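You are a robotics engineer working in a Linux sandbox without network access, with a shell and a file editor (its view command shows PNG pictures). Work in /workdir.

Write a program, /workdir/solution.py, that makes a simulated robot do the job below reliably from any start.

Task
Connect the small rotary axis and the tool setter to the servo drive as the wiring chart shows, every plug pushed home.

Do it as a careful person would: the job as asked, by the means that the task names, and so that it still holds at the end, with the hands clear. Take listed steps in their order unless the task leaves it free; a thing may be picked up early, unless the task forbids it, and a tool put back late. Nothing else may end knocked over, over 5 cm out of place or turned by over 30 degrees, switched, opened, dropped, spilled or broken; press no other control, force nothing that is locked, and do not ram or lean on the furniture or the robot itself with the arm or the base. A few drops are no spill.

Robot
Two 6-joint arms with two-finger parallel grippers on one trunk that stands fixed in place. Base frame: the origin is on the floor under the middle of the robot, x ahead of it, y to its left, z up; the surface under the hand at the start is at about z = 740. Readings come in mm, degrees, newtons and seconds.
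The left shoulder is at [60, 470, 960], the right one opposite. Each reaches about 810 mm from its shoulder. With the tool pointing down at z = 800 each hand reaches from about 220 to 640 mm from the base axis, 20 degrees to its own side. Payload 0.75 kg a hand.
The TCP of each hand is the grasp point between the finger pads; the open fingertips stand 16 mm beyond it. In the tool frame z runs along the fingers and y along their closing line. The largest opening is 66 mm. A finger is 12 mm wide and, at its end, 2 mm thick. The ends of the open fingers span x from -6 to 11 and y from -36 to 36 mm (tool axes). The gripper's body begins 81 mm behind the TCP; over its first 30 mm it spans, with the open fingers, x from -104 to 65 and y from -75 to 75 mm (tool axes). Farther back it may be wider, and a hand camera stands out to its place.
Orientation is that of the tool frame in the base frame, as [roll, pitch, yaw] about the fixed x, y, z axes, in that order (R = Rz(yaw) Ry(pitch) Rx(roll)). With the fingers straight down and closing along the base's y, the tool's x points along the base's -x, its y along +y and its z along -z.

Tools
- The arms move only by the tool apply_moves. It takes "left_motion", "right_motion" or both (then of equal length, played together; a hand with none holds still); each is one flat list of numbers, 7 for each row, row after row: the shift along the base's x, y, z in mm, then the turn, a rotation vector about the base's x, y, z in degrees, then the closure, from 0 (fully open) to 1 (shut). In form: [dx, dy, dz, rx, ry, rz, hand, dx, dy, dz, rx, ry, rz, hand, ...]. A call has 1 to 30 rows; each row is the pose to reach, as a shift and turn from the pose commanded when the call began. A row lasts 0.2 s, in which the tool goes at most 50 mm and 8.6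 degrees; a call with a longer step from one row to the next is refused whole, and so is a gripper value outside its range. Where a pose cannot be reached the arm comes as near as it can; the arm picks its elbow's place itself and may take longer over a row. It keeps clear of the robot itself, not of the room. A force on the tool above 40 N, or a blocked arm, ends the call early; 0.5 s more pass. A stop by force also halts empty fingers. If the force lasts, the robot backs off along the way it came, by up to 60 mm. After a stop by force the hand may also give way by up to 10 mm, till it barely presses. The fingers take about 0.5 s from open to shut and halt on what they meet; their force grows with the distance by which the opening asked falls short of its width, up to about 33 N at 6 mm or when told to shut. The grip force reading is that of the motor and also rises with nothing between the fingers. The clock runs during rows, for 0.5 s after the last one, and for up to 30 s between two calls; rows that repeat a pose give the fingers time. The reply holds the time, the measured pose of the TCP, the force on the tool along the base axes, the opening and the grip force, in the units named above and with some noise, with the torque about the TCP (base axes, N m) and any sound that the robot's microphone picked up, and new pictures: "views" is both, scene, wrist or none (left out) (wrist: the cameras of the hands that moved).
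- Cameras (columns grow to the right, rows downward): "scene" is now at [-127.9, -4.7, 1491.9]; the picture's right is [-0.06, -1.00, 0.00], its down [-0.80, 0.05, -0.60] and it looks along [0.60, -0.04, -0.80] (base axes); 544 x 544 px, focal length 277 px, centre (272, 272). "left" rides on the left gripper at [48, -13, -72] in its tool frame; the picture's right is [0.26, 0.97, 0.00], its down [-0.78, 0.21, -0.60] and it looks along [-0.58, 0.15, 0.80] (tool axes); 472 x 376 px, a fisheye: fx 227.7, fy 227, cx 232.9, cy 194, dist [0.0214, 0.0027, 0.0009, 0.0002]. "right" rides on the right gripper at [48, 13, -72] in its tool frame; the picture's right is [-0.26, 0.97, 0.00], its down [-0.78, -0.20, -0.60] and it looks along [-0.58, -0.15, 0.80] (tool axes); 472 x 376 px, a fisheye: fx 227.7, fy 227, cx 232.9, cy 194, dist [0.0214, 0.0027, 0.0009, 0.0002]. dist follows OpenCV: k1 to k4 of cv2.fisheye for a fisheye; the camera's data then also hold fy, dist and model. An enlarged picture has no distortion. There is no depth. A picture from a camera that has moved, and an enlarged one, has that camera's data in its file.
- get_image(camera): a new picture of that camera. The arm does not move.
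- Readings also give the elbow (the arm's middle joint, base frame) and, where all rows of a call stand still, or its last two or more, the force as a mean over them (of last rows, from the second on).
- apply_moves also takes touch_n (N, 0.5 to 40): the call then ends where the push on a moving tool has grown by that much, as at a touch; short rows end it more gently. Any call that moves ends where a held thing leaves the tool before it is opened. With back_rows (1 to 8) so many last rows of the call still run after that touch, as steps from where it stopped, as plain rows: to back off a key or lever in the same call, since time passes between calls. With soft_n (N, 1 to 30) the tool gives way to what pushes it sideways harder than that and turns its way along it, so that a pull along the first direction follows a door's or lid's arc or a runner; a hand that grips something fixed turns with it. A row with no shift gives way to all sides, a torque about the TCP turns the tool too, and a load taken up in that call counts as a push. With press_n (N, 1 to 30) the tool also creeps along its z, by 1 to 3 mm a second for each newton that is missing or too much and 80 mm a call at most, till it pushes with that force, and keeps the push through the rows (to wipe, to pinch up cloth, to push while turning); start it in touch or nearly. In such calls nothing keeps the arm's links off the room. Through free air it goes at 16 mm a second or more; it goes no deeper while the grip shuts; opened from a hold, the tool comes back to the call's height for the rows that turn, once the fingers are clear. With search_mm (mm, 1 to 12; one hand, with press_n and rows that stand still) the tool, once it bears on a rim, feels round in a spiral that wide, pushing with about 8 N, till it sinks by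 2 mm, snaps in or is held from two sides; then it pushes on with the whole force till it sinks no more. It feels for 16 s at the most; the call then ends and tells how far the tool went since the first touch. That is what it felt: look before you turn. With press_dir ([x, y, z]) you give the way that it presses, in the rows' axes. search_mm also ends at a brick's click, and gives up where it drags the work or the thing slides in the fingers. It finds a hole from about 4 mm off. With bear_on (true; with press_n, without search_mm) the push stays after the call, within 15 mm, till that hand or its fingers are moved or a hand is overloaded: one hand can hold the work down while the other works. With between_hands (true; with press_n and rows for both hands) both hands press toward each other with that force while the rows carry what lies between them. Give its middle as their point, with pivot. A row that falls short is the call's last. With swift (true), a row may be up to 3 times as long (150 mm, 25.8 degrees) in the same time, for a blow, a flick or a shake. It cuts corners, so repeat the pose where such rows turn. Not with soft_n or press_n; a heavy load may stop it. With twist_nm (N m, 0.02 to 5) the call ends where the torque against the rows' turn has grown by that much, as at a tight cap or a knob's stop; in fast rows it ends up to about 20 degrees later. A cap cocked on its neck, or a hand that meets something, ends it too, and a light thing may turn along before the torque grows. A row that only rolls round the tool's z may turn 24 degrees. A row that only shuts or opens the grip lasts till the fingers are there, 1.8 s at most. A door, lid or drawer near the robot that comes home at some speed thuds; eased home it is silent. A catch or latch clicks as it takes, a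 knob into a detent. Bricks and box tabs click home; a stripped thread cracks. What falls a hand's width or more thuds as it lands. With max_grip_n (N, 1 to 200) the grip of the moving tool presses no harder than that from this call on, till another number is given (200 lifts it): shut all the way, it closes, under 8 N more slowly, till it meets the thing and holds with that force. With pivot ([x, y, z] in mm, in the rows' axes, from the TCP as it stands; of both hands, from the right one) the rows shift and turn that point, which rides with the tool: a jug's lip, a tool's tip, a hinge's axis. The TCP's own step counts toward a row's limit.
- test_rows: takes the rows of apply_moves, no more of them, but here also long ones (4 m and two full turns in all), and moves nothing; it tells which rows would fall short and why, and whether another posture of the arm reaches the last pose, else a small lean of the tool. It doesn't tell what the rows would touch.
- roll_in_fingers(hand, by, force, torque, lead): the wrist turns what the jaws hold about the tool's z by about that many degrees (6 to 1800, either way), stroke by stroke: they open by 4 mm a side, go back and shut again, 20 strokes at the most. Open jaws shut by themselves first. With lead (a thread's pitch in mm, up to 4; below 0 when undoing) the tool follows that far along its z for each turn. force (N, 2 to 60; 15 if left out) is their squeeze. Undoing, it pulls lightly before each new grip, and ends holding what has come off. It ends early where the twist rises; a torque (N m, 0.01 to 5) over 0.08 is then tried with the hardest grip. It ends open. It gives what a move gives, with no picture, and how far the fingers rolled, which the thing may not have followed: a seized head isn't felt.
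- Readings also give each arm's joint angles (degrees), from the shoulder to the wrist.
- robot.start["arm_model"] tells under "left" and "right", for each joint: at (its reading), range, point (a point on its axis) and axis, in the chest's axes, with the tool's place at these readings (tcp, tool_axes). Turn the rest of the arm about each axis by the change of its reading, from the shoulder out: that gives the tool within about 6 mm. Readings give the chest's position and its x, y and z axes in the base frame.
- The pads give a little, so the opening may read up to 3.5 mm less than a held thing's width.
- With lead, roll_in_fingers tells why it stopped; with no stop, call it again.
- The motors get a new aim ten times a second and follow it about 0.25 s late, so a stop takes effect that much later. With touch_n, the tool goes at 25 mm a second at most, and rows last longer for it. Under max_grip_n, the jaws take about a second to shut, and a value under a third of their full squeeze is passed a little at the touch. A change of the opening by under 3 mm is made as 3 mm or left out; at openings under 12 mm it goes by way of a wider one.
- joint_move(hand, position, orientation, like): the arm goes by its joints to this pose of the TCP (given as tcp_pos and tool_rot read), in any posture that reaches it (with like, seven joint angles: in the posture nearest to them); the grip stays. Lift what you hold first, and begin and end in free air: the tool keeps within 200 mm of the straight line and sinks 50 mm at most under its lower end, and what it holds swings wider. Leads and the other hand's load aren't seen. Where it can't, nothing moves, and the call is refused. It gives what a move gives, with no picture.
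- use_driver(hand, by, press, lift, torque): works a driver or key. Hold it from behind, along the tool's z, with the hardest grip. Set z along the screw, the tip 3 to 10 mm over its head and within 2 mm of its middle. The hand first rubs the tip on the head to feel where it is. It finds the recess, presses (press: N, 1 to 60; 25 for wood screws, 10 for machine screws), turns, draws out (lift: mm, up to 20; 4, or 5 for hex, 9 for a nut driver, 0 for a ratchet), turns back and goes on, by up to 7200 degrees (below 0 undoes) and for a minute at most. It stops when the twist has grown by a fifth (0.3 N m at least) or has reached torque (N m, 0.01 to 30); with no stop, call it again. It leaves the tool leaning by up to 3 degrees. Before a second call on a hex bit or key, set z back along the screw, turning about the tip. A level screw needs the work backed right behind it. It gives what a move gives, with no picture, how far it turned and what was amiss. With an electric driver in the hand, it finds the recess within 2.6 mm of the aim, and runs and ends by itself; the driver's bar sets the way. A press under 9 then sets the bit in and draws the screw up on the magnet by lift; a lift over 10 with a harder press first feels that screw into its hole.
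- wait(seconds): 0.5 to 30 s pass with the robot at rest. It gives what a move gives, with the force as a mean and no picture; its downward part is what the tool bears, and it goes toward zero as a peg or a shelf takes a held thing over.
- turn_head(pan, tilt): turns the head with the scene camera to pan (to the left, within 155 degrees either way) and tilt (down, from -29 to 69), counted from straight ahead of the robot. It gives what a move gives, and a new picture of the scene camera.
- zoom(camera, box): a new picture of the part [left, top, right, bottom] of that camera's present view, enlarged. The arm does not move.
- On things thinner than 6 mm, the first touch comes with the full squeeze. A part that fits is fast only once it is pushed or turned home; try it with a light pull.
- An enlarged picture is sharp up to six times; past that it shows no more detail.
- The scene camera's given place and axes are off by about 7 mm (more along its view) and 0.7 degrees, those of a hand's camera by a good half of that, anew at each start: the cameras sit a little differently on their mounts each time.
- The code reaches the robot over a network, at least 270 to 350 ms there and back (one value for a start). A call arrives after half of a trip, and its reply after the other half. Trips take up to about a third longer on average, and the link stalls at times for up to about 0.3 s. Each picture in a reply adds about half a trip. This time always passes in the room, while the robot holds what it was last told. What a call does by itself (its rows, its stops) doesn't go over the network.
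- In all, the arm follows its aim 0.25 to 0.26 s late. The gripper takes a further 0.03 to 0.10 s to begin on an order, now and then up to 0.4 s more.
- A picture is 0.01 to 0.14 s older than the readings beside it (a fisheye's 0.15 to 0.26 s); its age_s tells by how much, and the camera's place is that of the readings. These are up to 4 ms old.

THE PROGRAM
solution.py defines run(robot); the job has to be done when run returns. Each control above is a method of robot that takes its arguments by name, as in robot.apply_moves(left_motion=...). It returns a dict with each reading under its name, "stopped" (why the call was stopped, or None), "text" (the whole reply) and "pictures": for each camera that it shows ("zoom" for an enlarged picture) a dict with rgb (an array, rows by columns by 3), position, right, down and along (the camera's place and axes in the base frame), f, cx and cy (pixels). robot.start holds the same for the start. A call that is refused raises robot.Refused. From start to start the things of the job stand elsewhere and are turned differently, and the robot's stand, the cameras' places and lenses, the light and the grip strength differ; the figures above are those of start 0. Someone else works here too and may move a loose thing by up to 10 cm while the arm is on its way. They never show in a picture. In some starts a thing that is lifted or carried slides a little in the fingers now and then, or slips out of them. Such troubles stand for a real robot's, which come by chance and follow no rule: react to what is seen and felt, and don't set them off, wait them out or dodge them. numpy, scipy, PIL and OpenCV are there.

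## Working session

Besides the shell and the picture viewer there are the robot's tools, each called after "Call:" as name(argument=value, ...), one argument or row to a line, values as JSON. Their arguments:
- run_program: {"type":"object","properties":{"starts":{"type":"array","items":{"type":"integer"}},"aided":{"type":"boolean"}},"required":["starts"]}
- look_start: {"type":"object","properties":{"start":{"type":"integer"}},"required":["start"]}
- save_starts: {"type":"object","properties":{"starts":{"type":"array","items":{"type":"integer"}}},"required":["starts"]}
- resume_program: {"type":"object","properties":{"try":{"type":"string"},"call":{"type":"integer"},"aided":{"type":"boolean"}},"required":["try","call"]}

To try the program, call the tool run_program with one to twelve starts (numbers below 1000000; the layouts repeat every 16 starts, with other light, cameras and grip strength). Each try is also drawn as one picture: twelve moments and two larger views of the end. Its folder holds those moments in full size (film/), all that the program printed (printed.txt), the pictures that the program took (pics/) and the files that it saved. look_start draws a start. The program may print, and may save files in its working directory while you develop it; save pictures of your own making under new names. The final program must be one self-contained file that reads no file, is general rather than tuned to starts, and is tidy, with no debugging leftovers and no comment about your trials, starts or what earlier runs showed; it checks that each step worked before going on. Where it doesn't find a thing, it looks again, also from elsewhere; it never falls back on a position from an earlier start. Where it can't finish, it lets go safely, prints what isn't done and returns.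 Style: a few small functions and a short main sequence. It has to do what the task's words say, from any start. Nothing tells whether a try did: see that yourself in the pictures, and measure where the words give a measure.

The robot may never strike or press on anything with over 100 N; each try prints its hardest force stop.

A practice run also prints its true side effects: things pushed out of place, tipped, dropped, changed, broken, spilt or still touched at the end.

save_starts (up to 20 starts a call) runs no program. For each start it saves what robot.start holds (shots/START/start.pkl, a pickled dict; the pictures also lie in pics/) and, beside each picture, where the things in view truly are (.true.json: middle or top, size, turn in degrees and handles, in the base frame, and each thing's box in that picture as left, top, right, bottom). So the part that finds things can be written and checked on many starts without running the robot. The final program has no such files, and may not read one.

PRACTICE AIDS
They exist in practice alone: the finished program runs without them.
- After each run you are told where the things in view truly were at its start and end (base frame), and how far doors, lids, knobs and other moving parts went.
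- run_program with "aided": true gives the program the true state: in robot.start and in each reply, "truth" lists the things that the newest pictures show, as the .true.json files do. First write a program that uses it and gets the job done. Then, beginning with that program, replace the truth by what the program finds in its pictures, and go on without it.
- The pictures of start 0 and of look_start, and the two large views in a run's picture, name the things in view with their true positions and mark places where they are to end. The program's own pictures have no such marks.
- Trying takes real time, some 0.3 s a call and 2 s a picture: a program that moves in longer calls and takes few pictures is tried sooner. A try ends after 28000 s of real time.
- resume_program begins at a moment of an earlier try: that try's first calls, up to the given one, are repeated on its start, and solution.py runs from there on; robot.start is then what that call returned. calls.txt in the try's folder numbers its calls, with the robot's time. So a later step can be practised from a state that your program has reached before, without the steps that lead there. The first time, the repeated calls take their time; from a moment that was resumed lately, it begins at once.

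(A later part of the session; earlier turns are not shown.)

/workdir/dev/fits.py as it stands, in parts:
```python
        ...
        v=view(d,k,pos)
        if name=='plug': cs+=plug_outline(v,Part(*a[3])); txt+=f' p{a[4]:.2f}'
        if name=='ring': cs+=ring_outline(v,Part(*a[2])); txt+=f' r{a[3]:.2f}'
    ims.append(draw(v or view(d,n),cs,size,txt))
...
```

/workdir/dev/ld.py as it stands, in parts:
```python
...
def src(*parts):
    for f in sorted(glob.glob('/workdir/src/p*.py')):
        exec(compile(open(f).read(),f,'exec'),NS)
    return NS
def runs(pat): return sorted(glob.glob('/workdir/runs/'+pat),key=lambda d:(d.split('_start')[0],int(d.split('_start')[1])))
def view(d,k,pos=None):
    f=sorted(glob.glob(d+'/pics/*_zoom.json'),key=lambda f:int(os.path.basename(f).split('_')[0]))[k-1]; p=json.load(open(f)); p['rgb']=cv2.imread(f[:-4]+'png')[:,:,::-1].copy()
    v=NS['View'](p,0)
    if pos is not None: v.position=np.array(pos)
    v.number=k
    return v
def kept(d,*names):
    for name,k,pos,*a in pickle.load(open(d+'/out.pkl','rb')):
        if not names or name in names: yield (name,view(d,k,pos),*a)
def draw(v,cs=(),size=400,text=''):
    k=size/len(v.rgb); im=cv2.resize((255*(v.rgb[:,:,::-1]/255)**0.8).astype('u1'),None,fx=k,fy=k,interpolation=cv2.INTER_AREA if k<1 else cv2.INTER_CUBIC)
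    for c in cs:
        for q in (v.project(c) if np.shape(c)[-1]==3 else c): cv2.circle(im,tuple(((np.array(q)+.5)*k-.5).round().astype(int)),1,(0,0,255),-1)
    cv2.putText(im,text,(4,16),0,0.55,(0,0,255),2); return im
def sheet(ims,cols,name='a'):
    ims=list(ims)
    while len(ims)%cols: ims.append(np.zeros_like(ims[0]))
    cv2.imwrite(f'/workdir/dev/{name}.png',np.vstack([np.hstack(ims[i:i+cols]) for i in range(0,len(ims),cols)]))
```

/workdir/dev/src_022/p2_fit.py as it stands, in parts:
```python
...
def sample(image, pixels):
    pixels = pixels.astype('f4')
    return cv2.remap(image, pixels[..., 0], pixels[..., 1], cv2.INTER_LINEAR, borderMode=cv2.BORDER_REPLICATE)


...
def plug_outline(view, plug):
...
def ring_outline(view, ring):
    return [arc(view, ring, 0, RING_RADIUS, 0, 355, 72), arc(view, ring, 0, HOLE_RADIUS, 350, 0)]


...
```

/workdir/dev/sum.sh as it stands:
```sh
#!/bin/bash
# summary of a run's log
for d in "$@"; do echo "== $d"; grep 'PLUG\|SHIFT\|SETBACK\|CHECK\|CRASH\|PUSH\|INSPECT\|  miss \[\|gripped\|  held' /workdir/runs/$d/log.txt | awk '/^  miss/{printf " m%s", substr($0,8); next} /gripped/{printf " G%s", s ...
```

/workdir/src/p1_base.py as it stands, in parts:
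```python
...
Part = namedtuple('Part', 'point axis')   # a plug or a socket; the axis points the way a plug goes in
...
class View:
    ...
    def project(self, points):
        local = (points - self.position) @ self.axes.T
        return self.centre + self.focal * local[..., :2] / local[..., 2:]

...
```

```bash
cd /workdir; cat > dev/multi.py <<'E'
import sys; sys.path.insert(0,'/workdir/dev')
from ld import *; globals().update(src())
size=int(sys.argv[1]); ims=[]
for spec in sys.argv[2:]:
    r,ns=spec.split(':'); d=runs(r.replace('_','_start'))[0]; K=pickle.load(open(d+'/out.pkl','rb'))
    for n in map(int,ns.split(',')):
        cs=[]; txt=f'{r} #{n}'; v=None
        for name,k,pos,*a in K:
            if k!=n: continue
            v=view(d,k,pos)
            if name=='plug': cs+=plug_outline(v,Part(*a[3])); txt+=f' p{a[4]:.2f}'
            if name=='ring': cs+=ring_outline(v,Part(*a[2])); txt+=f' r{a[3]:.2f}'
        ims.append(draw(v or view(d,n),cs,size,txt))
sheet(ims,min(len(ims),1900//size))
E
python3 dev/multi.py 470 026_32:124,177 026_34:46 026_37:91,105,113 026_41:17 026_45:82,114,145 026_47:53,12
```

```text
(no output)
```

View /workdir/dev/a.png

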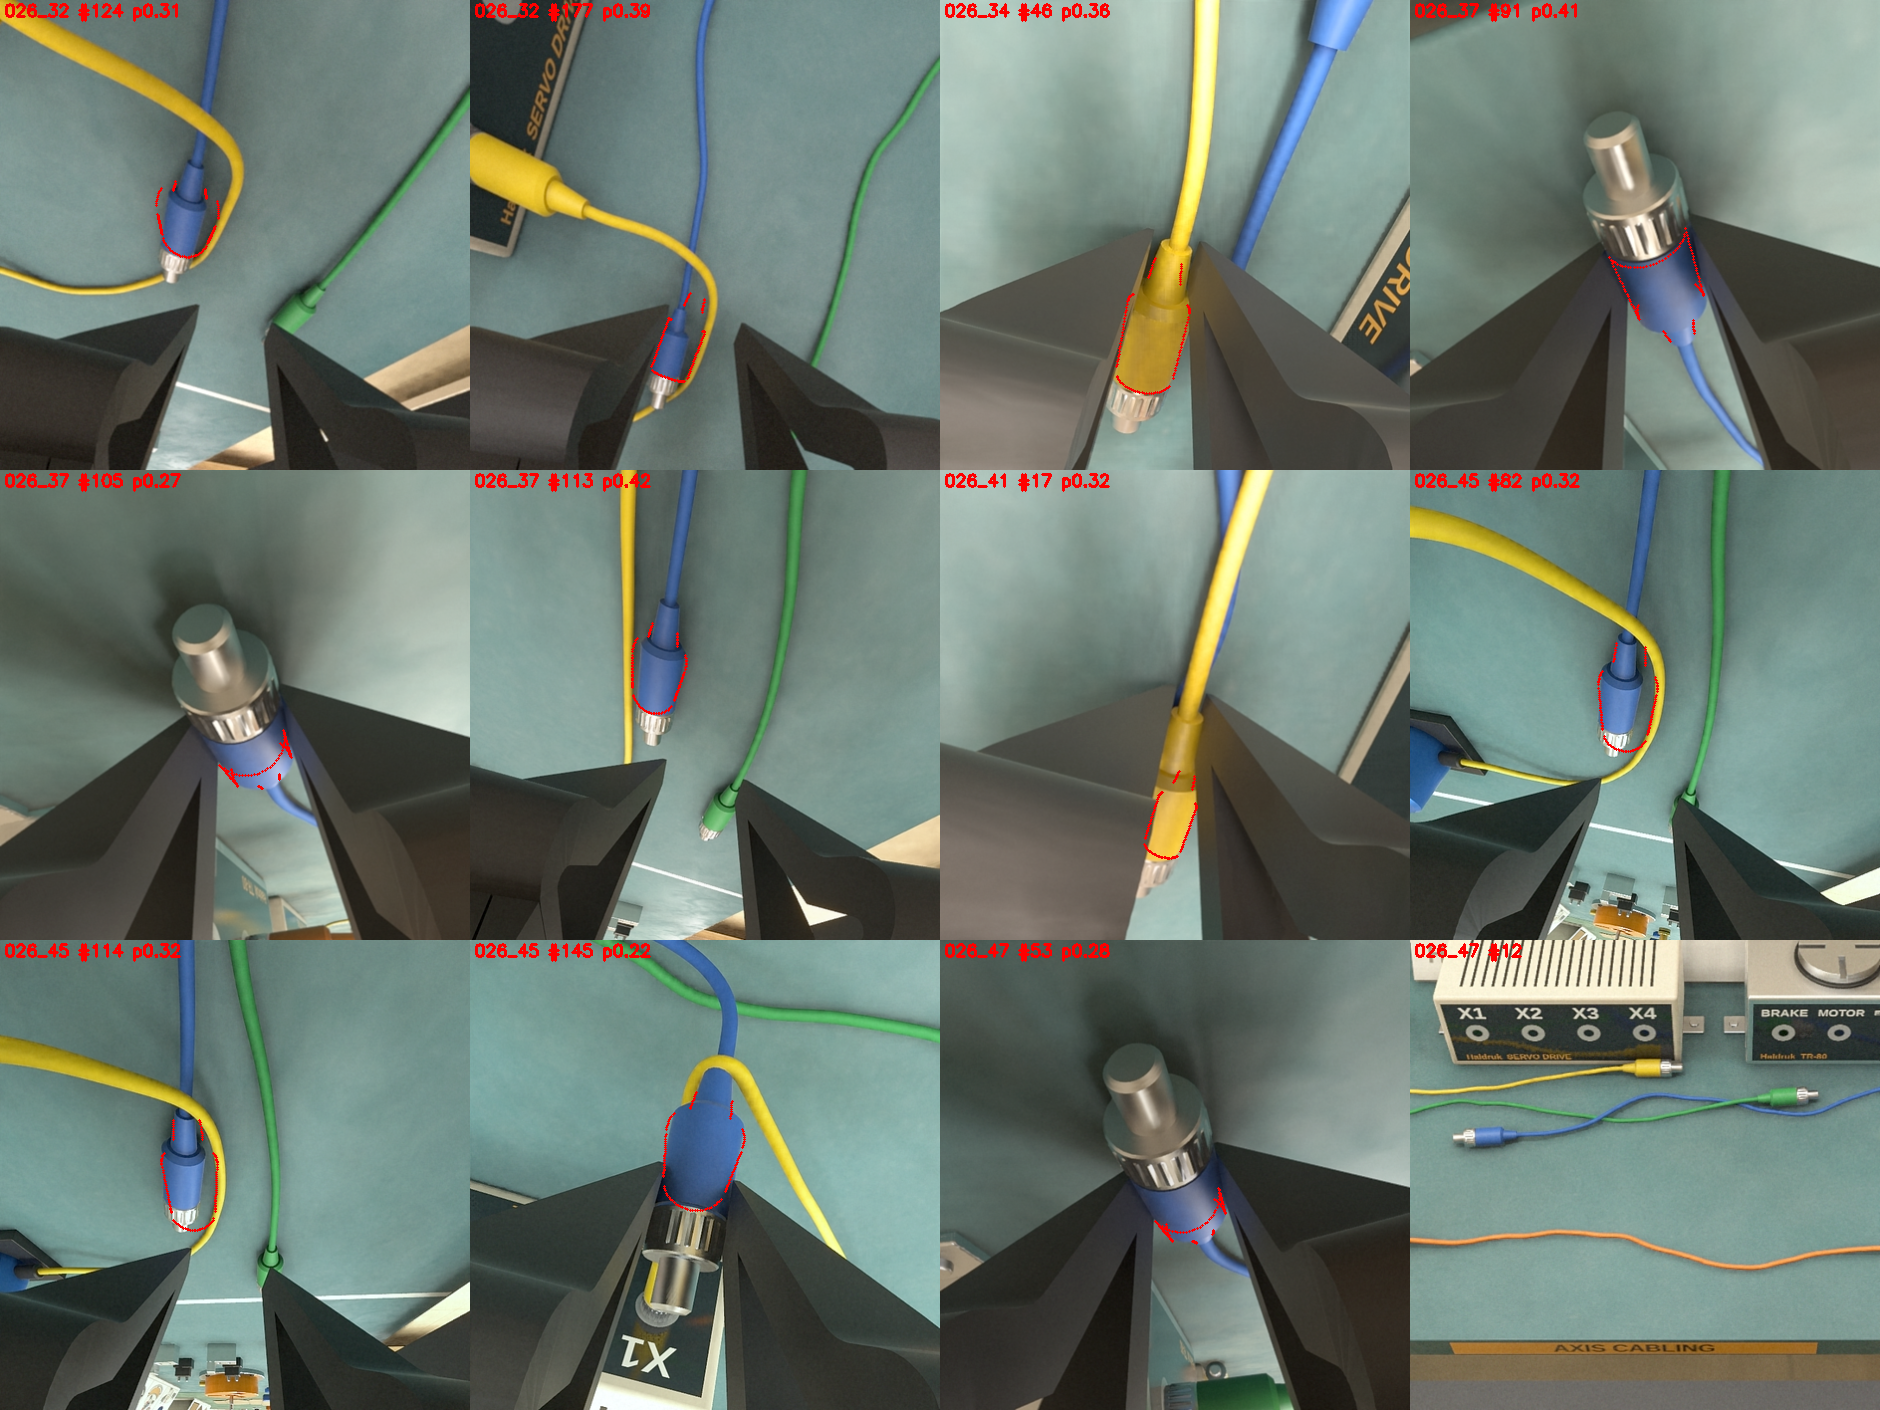

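```bash
cd /workdir; cat > dev/ends.py <<'E'
import sys; sys.path.insert(0,'/workdir/dev')
from ld import *; globals().update(src())
# top-down mosaics of the table from the three scene views; args: size, run:round ...
def mosaic(V,S0,w):
    xs=np.linspace(S0[0]+40,S0[0]-290,int(w*330/800)); ys=np.linspace(S0[1]+260,S0[1]-540,w)
    G=np.stack([*np.meshgrid(xs,ys,indexing='ij'),np.full((len(xs),w),748.)],-1)
    ims=[sample(v.rgb,v.project(G)) for v in V]; d=[abs(v.project(G)[...,0]-len(v.rgb)/2) for v in V]
    return np.ascontiguousarray(np.take_along_axis(np.array(ims),np.argmin(d,0)[None,...,None],0)[0][...,::-1])
w=int(sys.argv[1]); out=[]
for spec in sys.argv[2:]:
    r,ns=spec.split(':'); d=runs(r.replace('_','_start'))[0]
    V=[k[1] for k in kept(d,'table') if k[1].position[2]>1300]; S0=[k[-1] for k in kept(d,'panel')][0][0]
    R=[V[i:i+3] for i in range(0,len(V),3)]
    for n in (range(len(R)) if ns=='all' else map(int,ns.split(','))):
        im=mosaic(R[n],S0,w); cv2.putText(im,f'{r} {n}',(4,im.shape[0]-6),0,0.6,(0,0,255),2); out.append(im)
sheet(out,min(len(out),1900//w))
E
python3 dev/ends.py 630 026_32:0,1,-1 026_36:0,2,-1 026_39:0,1,-1 026_41:0,2,-1 026_45:0,1,-1 026_46:0,1,-1 025_26:0,2,-1
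```

```text
(no output)
```

View /workdir/dev/a.png

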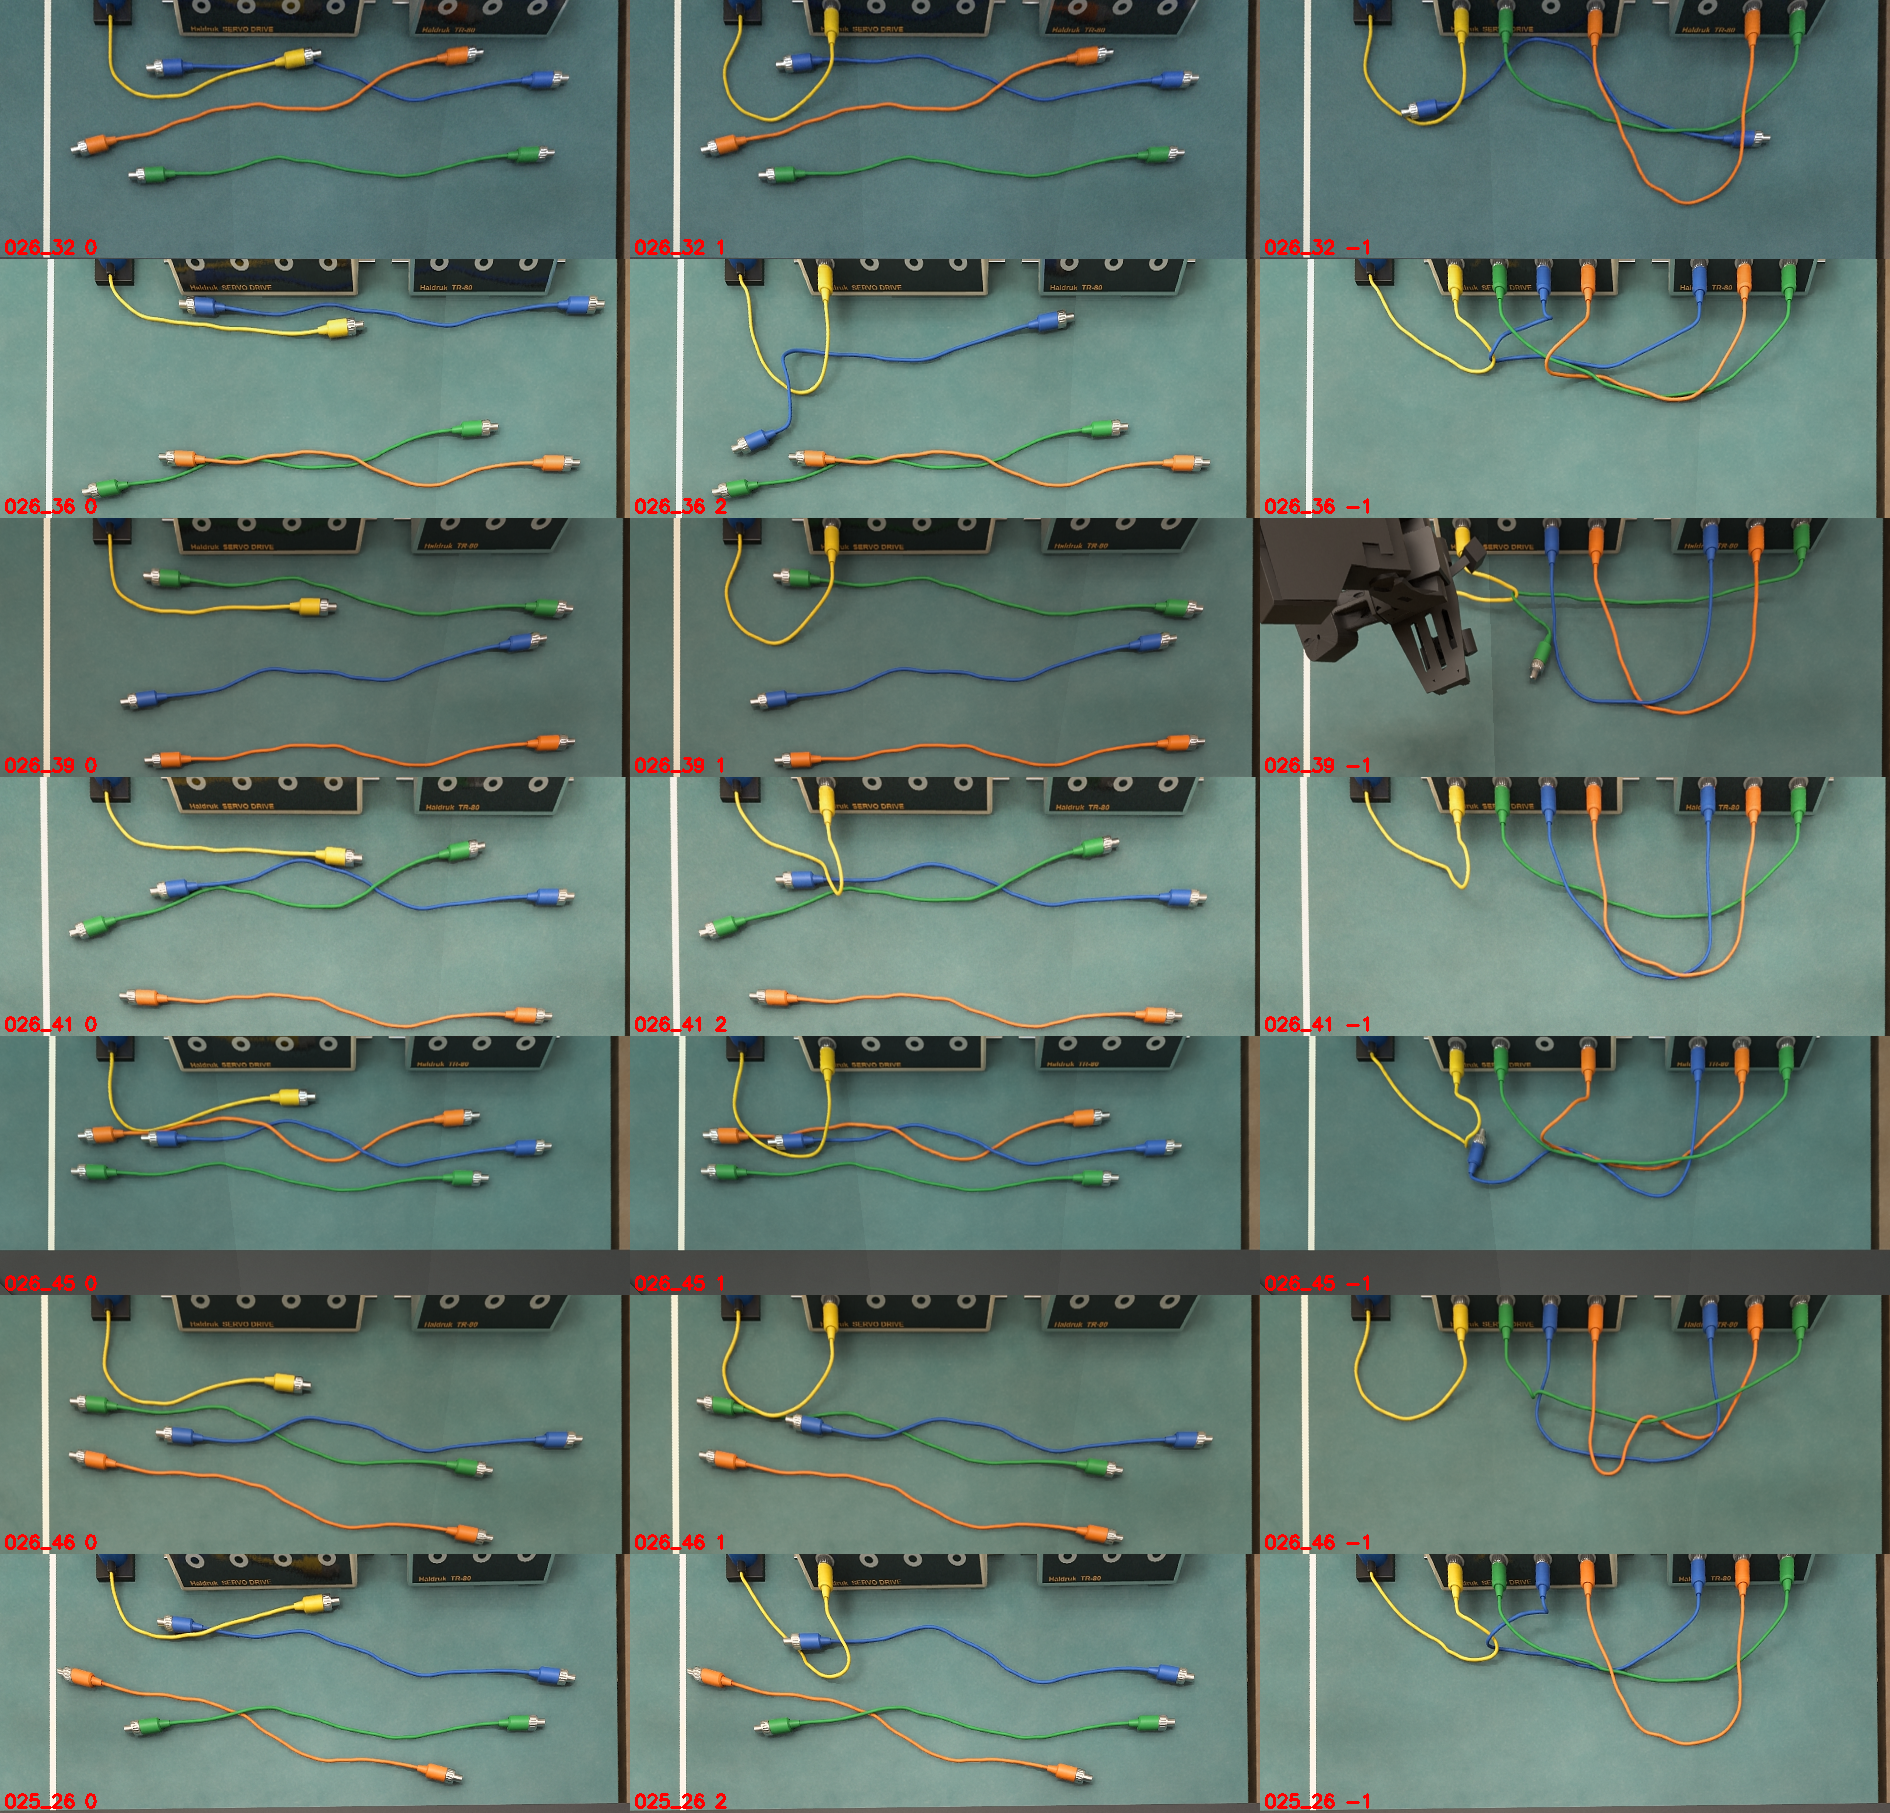

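```bash
cd /workdir; for s in 37 43 45 46 47; do echo "== $s"; grep -B4 'force on the tool passed\|above 40\|blocked\|too high\|over 40\|limit' runs/026_start$s/log.txt | grep -v 'fit_\|sockets' | cut -c1-235 | head -24; done; grep -ho 'stopped[^;]*' runs/026_start*/log.txt | sed 's/row [0-9]*//' | sort | uniq -c
```

```text
== 37
    r t: 279.2 by [ 4.1  1.5 -4.4] [ 0.  -0.5  0.4] p [ 470.4 -349.9  764.8] F [-4.1 -1.   1.2] gap 29.40 0.00
    r t: 281.0 by [  0.9   1.5 -16.8] [ 0.1 -0.6  0.3] p [ 473.9 -348.7  755. ] F [-7.4 -4.2 14. ] gap 30.20 2.30
  miss [-0.   2.1  1.8]
    r t: 282.8 by [0. 0. 0.] [0. 0. 0.] p [ 473.8 -348.5  755. ] F [-1.5 -1.3  4.1] gap 25.80 1.10 stopped in row 1 (right hand): the force on the tool passed its limit at 40 N (the reading
--
    r t: 592.8 by [ 0.7 -0.2 -5.7] [-0.1  0.   0.4] p [ 436.4 -271.   769.6] F [-1.6 -1.3  1.7] gap 29.40 0.10
    r t: 594.7 by [  0.9  -0.1 -18.1] [-0.2  0.3 -0.2] p [ 436.4 -271.5  758.7] F [-10.3  -3.6  16.3] gap 30.60 3.10
  miss [1.7 0.4 1.2]
    r t: 596.4 by [0. 0. 0.] [0. 0. 0.] p [ 435.4 -271.3  757.6] F [-3.8 -0.2  5.6] gap 20.40 0.90 stopped in row 1 (right hand): the force on the tool passed its limit at 40 N (the reading
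== 43
    l t: 331.6 by [  0.9  -0.3 -16.7] [-0.  -0.6 -0.1] p [479.  379.2 758.9] F [-8.3  0.3 15.8] gap 30.10 2.70
  miss [1.8 1.8 0.7]
    l t: 333.5 by [0. 0. 0.] [0. 0. 0.] p [477.  380.3 758.3] F [-16.9   2.5  22.3] gap 22.90 8.10
    l t: 334.6 by [0. 0. 0.] [0. 0. 0.] p [476.6 380.2 758.7] F [ 1.2 -2.   1.6] gap 18.30 0.00 stopped in row 1 (left hand): the force on the tool passed its limit at 40 N (the readings
== 45
    l t: 527.4 by [-14.5  -0.    0. ] [0. 0. 0.] p [313.5 185.6 842.4] F [ 6.3 -1.3 -2.2] gap 15.70 33.40
    l t: 528.6 by [ -0.4   0.  -39.6] [-0.  -1.9  0. ] p [312.7 180.7 817.5] F [3.9 1.2 2. ] gap 15.70 32.80
    l t: 530.0 by [  0.4   6.6 -36.8] [1.8 1.  0.2] p [316.1 185.8 787.9] F [ 4.7  3.2 12.8] gap 15.70 33.00
    l t: 531.0 by [ -3.    0.8 -15.2] [0.4 1.1 0.4] p [318.8 182.9 783.5] F [ 6.   6.7 24.4] gap 15.70 33.50
    l t: 533.7 by [ -5.7   2.7 -27.7] [ 1.3  1.1 -0.2] p [323.7 181.3 769.5] F [1.  2.3 4.4] gap 15.40 32.80 stopped in row 8 (left hand): the force on the tool passed its limit at 40 N (the readings
--
  gripped [1.8 0.2 4.6] [-93.3   2.3  35.9] 16.60
    l t: 591.7 by [-3.5  0.  95. ] [0. 0. 0.] p [309.2 202.2 829.5] F [ 13.1   2.7 -10.4] gap 16.60 32.90
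  held -7.51 21.31 depth 4.69 roll 0 gap 16.60 32.90
    l t: 594.6 by [   6.2 -127.3    1.5] [-2.5 13.4  2.8] p [358.5 157.3 823.7] F [ 2.6 -2.3 -1.5] gap 16.60 33.00 stopped in row 7 (left hand): the arm was blocked (hand on something outside); the command
SETBACK a plug was not carried all the way: stopped in row 7 (left hand): the arm was blocked (hand on something outside); the commanded pose is now the measured one
== 46
SHIFT blue [381.7 147.3 748.3] left -33 0 0 1 to [331.7 147.3 748.3] 78.00
    l t: 253.1 by [  48.6 -347.4 -219.7] [ 2.6  1.6 78.5] p [332.5 125.4 873.5] F [-2.6  4.  -0.8] gap 21.10 0.00
    l t: 254.6 by [ 21.   -7.2 -66.7] [-2.5  0.2  0.4] p [352.1 117.  807.5] F [-1.9  1.3  0.9] gap 21.10 0.00
    l t: 257.7 by [  34.    50.3 -175. ] [34.8 -4.2 10.2] p [366.2 130.7 753.1] F [ 4.  -3.9  0.6] gap 18.90 0.10 stopped in row 5 (left hand): the force on the tool passed its limit at 60 N (the readings
    l t: 260.2 by [  63.4   67.9 -219.6] [20.  -1.4  5.6] p [366.2 130.4 753.1] F [-2.6 -1.3  9.1] gap 19.80 0.00 stopped in row 3 (left hand): the force on the tool passed its limit at 47 N (the readings
    l t: 261.9 by [  63.4   68.2 -227.6] [19.1 -1.6  5.4] p [366.3 130.  753.4] F [ 2.6 -3.4  6.3] gap 17.10 0.00 stopped in row 3 (left hand): the force on the tool passed its limit at 57 N (the readings
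    l t: 263.9 by [  63.3   68.6 -244.9] [18.1 -1.1  5.2] p [365.9 129.8 753.4] F [-2.   0.7  6.1] gap 20.10 0.00 stopped in row 3 (left hand): the force on the tool changed by as much as was asked; the c
  miss [-12.7 -64.6 242.3]
    l t: 266.1 by [-10.   0.  75.] [0. 0. 0.] p [357.3 133.7 815.2] F [ 1.4 -1.3 -0.7] gap 20.80 0.10
    l t: 268.7 by [  70.3   72.7 -259.3] [-5.8 -0.3  7.9] p [392.7 146.7 755.5] F [ 0.  -2.1  5.5] gap 20.50 0.10 stopped in row 6 (left hand): the force on the tool passed its limit at 43 N (the readings
== 47
    r t: 205.7 by [ 0.4 -3.  -8.7] [-0.1  0.3  0.3] p [ 538.9 -226.5  775.5] F [-3.5 -0.4  0.5] gap 29.20 0.00
    r t: 207.5 by [  0.1   0.1 -17.1] [-0.1 -0.2  0.1] p [ 538.6 -226.6  764.7] F [-10.4  -5.8  12.6] gap 30.40 4.30
  miss [ 1.1 -1.5  0. ]
    r t: 209.3 by [0. 0. 0.] [0. 0. 0.] p [ 537.4 -226.4  764.6] F [-5.4 -4.   7.3] gap 20.70 4.00 stopped in row 1 (right hand): the force on the tool passed its limit at 40 N (the reading
     45 stopped in  (left hand): it sank and bears again, or is held from two sides
      2 stopped in  (left hand): the arm was blocked (hand on something outside)
     30 stopped in  (left hand): the force on the tool changed by as much as was asked
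      2 stopped in  (left hand): the force on the tool passed its limit at 40 N (the readings
      1 stopped in  (left hand): the force on the tool passed its limit at 43 N (the readings
      1 stopped in  (left hand): the force on the tool passed its limit at 47 N (the readings
      1 stopped in  (left hand): the force on the tool passed its limit at 57 N (the readings
      1 stopped in  (left hand): the force on the tool passed its limit at 60 N (the readings
      4 stopped in  (left hand): the held thing left the tool
     34 stopped in  (right hand): it sank and bears again, or is held from two sides
     19 stopped in  (right hand): the force on the tool changed by as much as was asked
      3 stopped in  (right hand): the force on the tool passed its limit at 40 N (the reading
```

```bash
cd /workdir; dev/sum.sh 026_start37 026_start39 026_start46 | cut -c1-190; tail -22 runs/026_start39/log.txt | cut -c1-200
```

```text
== 026_start37

SHIFT yellow [434.1 3.8 748.3] left -11 15 12 1 to [384.1 43.8 748.3] -96.00 m[ 2.4 -0.5 -2.1] G[ 3.9 2.2 10.4]
PLUG orange [ 288.5 -185. 748.3] right along -9 tilt 20 roll 0 m[-0.1 -2.1 1.9] G[ 3.9 -1.4 10.1]
PLUG orange [295.9 312.5 748.3] left along -9 tilt 20 roll 0 m[-0.7 -0.9 -0.3] G[3.2 1. 8.1] [- h(-10,19,10 r0) h(-9,19,8 r-40) h(-7,19,10 r0)
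 PUSH orange right True st0 home=True 11.00 h(-10,19,9 r-40)
 PUSH orange left False st31 h(-7,18,8 r-20)
 PUSH orange left True st0 home=True 11.50
SHIFT blue [ 473.9 -360.1 748.3] right -11 15 0 -1 to [ 373.9 -320.1 748.3] -90.00 m[-0. 2.1 1.8]
SETBACK the blue plug is not where it was
SHIFT blue [487.3 138.3 748.3] left -11 0 24 -1 to [387.3 138.3 748.3] 90.00 m[-0.1 2.5 -2.1] G[ 3.3 2.1 10.2]
SHIFT blue [ 477.5 -349.7 748.3] right -11 30 0 -1 to [ 377.5 -309.7 748.3] -90.00 m[0.5 0.2 2. ]
SETBACK the blue plug is not where it was
PLUG blue [ 476.2 -349.3 748.3] right along -9 tilt 13 roll 18 m[ 0.9 -0.3 1.4] G[ 4.6 -1.4 13.9]
PLUG blue [383.9 138.7 748.3] left along -9 tilt 20 roll 0
SETBACK the blue plug is not where it was
PLUG yellow [410.7 37.4 748.3] left along -13 tilt 20 roll 0 m[ 1.4 -1.6 -1.4] G[3.1 2.3 8.1] [- h(-13,16,9 r0) h(-11,19,8 r0)
 PUSH yellow left True st0 home=True 10.75
PLUG blue [ 470.2 -350.9 748.3] right along -9 tilt 20 roll 18 m[ 1.7 -0. 0.4] G[ 5.3 -1.3 13.6]
PLUG blue [379.9 145.4 748.3] left along -9 tilt 28 roll 6 m[-3.4 0.4 0.1] G[3.2 1.1 8.3] [- h(-9,21,13 r0) h(-12,27,7 r-15) h(-6,21,14 r0)
 PUSH blue right True st0 home=True 11.50 h(-13,27,8 r-15)
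 PUSH blue left True st9 home=True 11.00
PLUG green [ 440.8 -276.7 748.3] right along -9 tilt 13 roll 12 m[1.7 0.4 1.2] G[ 4.1 -1.6 11.5]
PLUG green [322.9 208.9 748.3] left along -9 tilt 20 roll 0 m[ 0.2 -0. 0.1] G[3.3 1. 8.6] [- h(-8,14,11 r0) h(-10,20,8 r-5) h(-6,14,12 r0)
 PUSH green right True st0 home=True 11.25 h(-10,20,9 r-5)
 PUSH green left True st0 home=True 11.00

== 026_start39

PLUG yellow [438.5 -68.9 748.3] left along -9 tilt 28 roll 12 m[ 1.8 -2.1 0.6] G[ 4.9 -0.2 11.3] h(-8,29,12 r0) h(-7,29,12 r0)
 PUSH yellow left True st0 home=True 13.75
PLUG orange [ 265.6 -369.6 748.3] right along -9 tilt 20 roll -6 m[-1. -5.3 -0. ] m[ 0.4 -4.7 -0.5] G[ 3.6 -1.7 9.4]
PLUG orange [243.1 131.6 748.3] left along -9 tilt 20 roll 18 m[-2.9 2.8 3.4] G[ 5. 1. 13.4] h(-9,19,8 r0) h(-15,18,12 r-40) h(-11,19,9 r0)
 PUSH orange right True st0 home=True 12.25 h(-13,19,13 r-40)
 PUSH orange left False st31
SETBACK the orange plug slipped out of the fingers
CHECK orange left home=True 13.25
PLUG blue [ 395.2 -333.4 748.3] right along -9 tilt 20 roll 0 m[ 1.3 -1.4 -0.9] G[ 3.1 -1.7 8. ]
PLUG blue [319.9 161.5 748.3] left along -9 tilt 20 roll 0 m[-0.9 2.9 2. ] G[3.8 0.7 9.8] [- h(-7,20,8 r0) h(-11,19,10 r-35) h(-8,20,8 r0)
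 PUSH blue right True st0 home=True 10.50 h(-10,19,10 r-35)
 PUSH blue left False st0 h(-9,19,10 r-35)
 PUSH blue left True st0 home=True 13.25
PLUG green [ 435.5 -367.3 748.3] right along -9 tilt 13 roll 12 m[ 0.8 -0.7 -1.2] G[ 3.7 -2. 10. ]
PLUG green [475.8 132. 748.3] left along -9 tilt 13 roll -18 m[-0.3 3. 1.3] G[ 4.7 0.7 13.3] h(-9,13,9 r0) h(-9,15,12 r-15) h(-10,14,10 r0)
 PUSH green right True st0 home=True 10.75
SETBACK the green plug is not where it was
SHIFT green [380.5 -35.2 748.3] right -33 30 0 -1 to [380.5 44.8 748.3] -120.00
SETBACK the green plug is not where it was
SHIFT green [378.2 -36. 748.3] left -33 -15 12 1 to [378.2 44. 748.3] -120.00 m[1.3 0.2 1.1]
SETBACK the green plug is not where it was
CHECK yellow left home=True 13.00
CHECK yellow left home=True 12.25
CHECK yellow left home=True 12.00
CHECK yellow left home=True 11.50
CHECK yellow left home=True 12.50
SHIFT green [374.7 -36.6 748.3] right -33 30 12 -1 to [374.7 3.4 748.3] -120.00 m[ 1.4 2.6 -0.4]
SETBACK the green plug slipped out of the fingers
SHIFT green [371.7 -19.6 748.3] left -11 30 0 -1 to [371.7 20.4 748.3] -138.00
SETBACK the green plug is not where it was
SHIFT green [371.3 -19.5 748.3] left -11 15 0 -1 to [371.3 20.5 748.3] -138.00
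SETBACK the green plug is not where it was
SHIFT green [371.7 -19.6 748.3] right -11 30 0 -1 to [371.7 20.4 748.3] -138.00 m[ 30.9 27.6 112.4]
SETBACK the green plug is not where it was
SHIFT green [371.7 -19.6 748.3] left -11 15 -12 -1 to [371.7 20.4 748.3] -138.00
SETBACK the green plug is not where it was
CHECK yellow left home=True 12.25
SHIFT green [371.7 -19.6 748.3] right -11 15 0 -1 to [371.7 20.4 748.3] -138.00 m[ -8.4 11.3 109.5] m[ 5. -8. 108.7] m[ 5.7 -8.4 103.7]
SETBACK the fingers did not get round the green plug

== 026_start46

PLUG yellow [439. -6.7 748.3] left along -9 tilt 20 roll 12 m[ 0.1 -1. 1. ] G[ 4.5 0.8 11.5] h(-8,21,12 r-10) h(-7,21,11 r-10)
 PUSH yellow left True st0 home=True 10.25
PLUG orange [ 245. -238.1 748.3] right along -9 tilt 20 roll -12 m[-0.9 -4.4 2.8] G[ 4.3 -1.6 11.4]
PLUG orange [343.8 255. 748.3] left along -9 tilt 20 roll 0 m[-0.8 6. 1.8] m[0.4 5.6 1.2] m[1.4 3.9 1.5] G[3.8 1.8 9.8] [- h(-12,18,10 r0) h(-7,19,9 r-40) h(-14,19,11 r0)
 PUSH orange right True st0 home=True 11.00 h(-6,19,10 r-40)
 PUSH orange left True st10 home=True 11.25
SHIFT blue [381.7 147.3 748.3] left -33 0 0 1 to [331.7 147.3 748.3] 78.00 m[-12.7 -64.6 242.3]
SETBACK the blue plug is not where it was
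PLUG blue [ 366.6 -354.1 748.3] right along -9 tilt 20 roll 0 m[-0. -5.5 0.9] m[ 1.4 -4. 1. ] G[ 3.8 -1. 9.8]
PLUG blue [391.1 148.7 748.3] left along -9 tilt 20 roll 0 m[2.5 3.3 1.9] G[3.7 1.9 9.7] [- h(-8,19,10 r0) h(-6,19,9 r-35) h(-10,19,10 r0)
 PUSH blue right True st0 home=True 11.00 h(-5,19,10 r-35)
 PUSH blue left True st0 home=True 11.50
SHIFT green [440.9 54.9 748.3] left -11 30 0 -1 to [365.9 54.9 748.3] -162.00 m[ 2.8 -1. 0.4] G[3.7 0.4 9.1] [ 
PLUG green [ 341.2 -229.9 748.3] right along -9 tilt 20 roll 0 m[ 0.6 -3. 1.3] G[ 3.9 -1.1 9.9]
PLUG green [365.8 57.1 748.3] left along -9 tilt 20 roll 0 m[-1.8 1.4 1.9] G[3.6 0.5 9.4] [- h(-8,20,10 r0) h(-11,19,9 r-25) h(-10,21,10 r0)
 PUSH green right True st0 home=True 11.25 h(-10,20,10 r-25)
 PUSH green left True st0 home=True 12.00

    r t: 768.9 by [-10.   0.  75.] [0. 0. 0.] p [337.3 -36.5 890.1] F [  2.3  -1.8 -16.3] gap 28.70 0.10
    r t: 770.5 by [  31.6    7.7 -102.3] [ 5.1 -2.7 -4.2] p [356.2 -17.5 865.4] F [-0.4 -2.1  1.9] gap 28.70 0.10
  fit_plug #231 green [369.1 -23.5 747.5] 156.89 -0.78 score 0.83 share 0.83
    r t: 772.4 by [ 23.8 -10.7 -88.6] [-3.1  1.5 -2.1] p [356.3 -17.6 864.6] F [ 0.1 -1.   0.8] gap 28.70 0.10
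    r t: 773.5 by [ 23.7 -10.6 -95.8] [-3.1  1.5 -2. ] p [356.3 -17.7 864.3] F [ 0.2 -1.3  1.3] gap 28.70 0.00
    r t: 774.8 by [  23.7  -10.5 -112.5] [-3.   1.5 -2. ] p [356.5 -17.6 863.5] F [0.1 0.  1.3] gap 28.70 0.00
  fit_plug #232 green [369.1 -23.6 748.2] 157.07 -0.95 score 0.85 share 0.83
  miss [  5.   -8.  108.7]
    r t: 777.0 by [-10.   0.  75.] [0. 0. 0.] p [350.  -28.1 892.1] F [  0.7  -3.6 -15.6] gap 28.70 0.10
    r t: 778.7 by [  18.    -0.1 -104.6] [ 1.6 -0.3 -1.5] p [358.3 -18.3 860. ] F [0.1 0.8 0.5] gap 28.70 0.10
  fit_plug #233 green [369.2 -23.7 746.9] 156.97 -1.08 score 0.83 share 0.85
    r t: 780.6 by [ 21.8 -10.  -83.8] [-4.1  1.8 -1.1] p [358.1 -18.7 859.4] F [-0.1  1.2  1.2] gap 28.70 0.10
    r t: 781.6 by [ 22.   -9.6 -91.2] [-4.1  1.8 -1.1] p [358.1 -18.9 859.1] F [-0.4  0.8  1.7] gap 28.70 0.10
    r t: 782.8 by [  22.    -9.4 -107.9] [-4.1  1.8 -1.1] p [358.5 -18.7 858.9] F [0.7 0.6 0.1] gap 28.70 0.00
  fit_plug #234 green [368.8 -23.2 748.1] 157.06 -0.70 score 0.84 share 0.80
  miss [  5.7  -8.4 103.7]
    r t: 784.9 by [-10.   0.  75.] [0. 0. 0.] p [355.2 -25.  902.5] F [ 0.2  0.  -1.1] gap 28.70 0.00
SETBACK the fingers did not get round the green plug
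    l t: 785.9 by [-41.1 394.9 173.5] [  27.4    7.6 -103.5] p [319.6  78.3 883.1] F [ 0.7 -2.2  1.3] gap 39.70 0.10
    r t: 789.3 by [ -72.2 -448.2  149.9] [ 1.2 16.3 22.5] p [ 282.4 -466.  1080.7] F [ 0.2  0.8 -1.6] gap 28.70 0.00
  sockets [ 62.  -16.   87.   82.9  89.5  85.8  89.3]
    l t: 791.9 by [-39.8 390.5 177.8] [  26.8    8.2 -102.9] p [318.9  83.  879.3] F [ 1.3 -2.8 -1.2] gap 39.70 0.10
```

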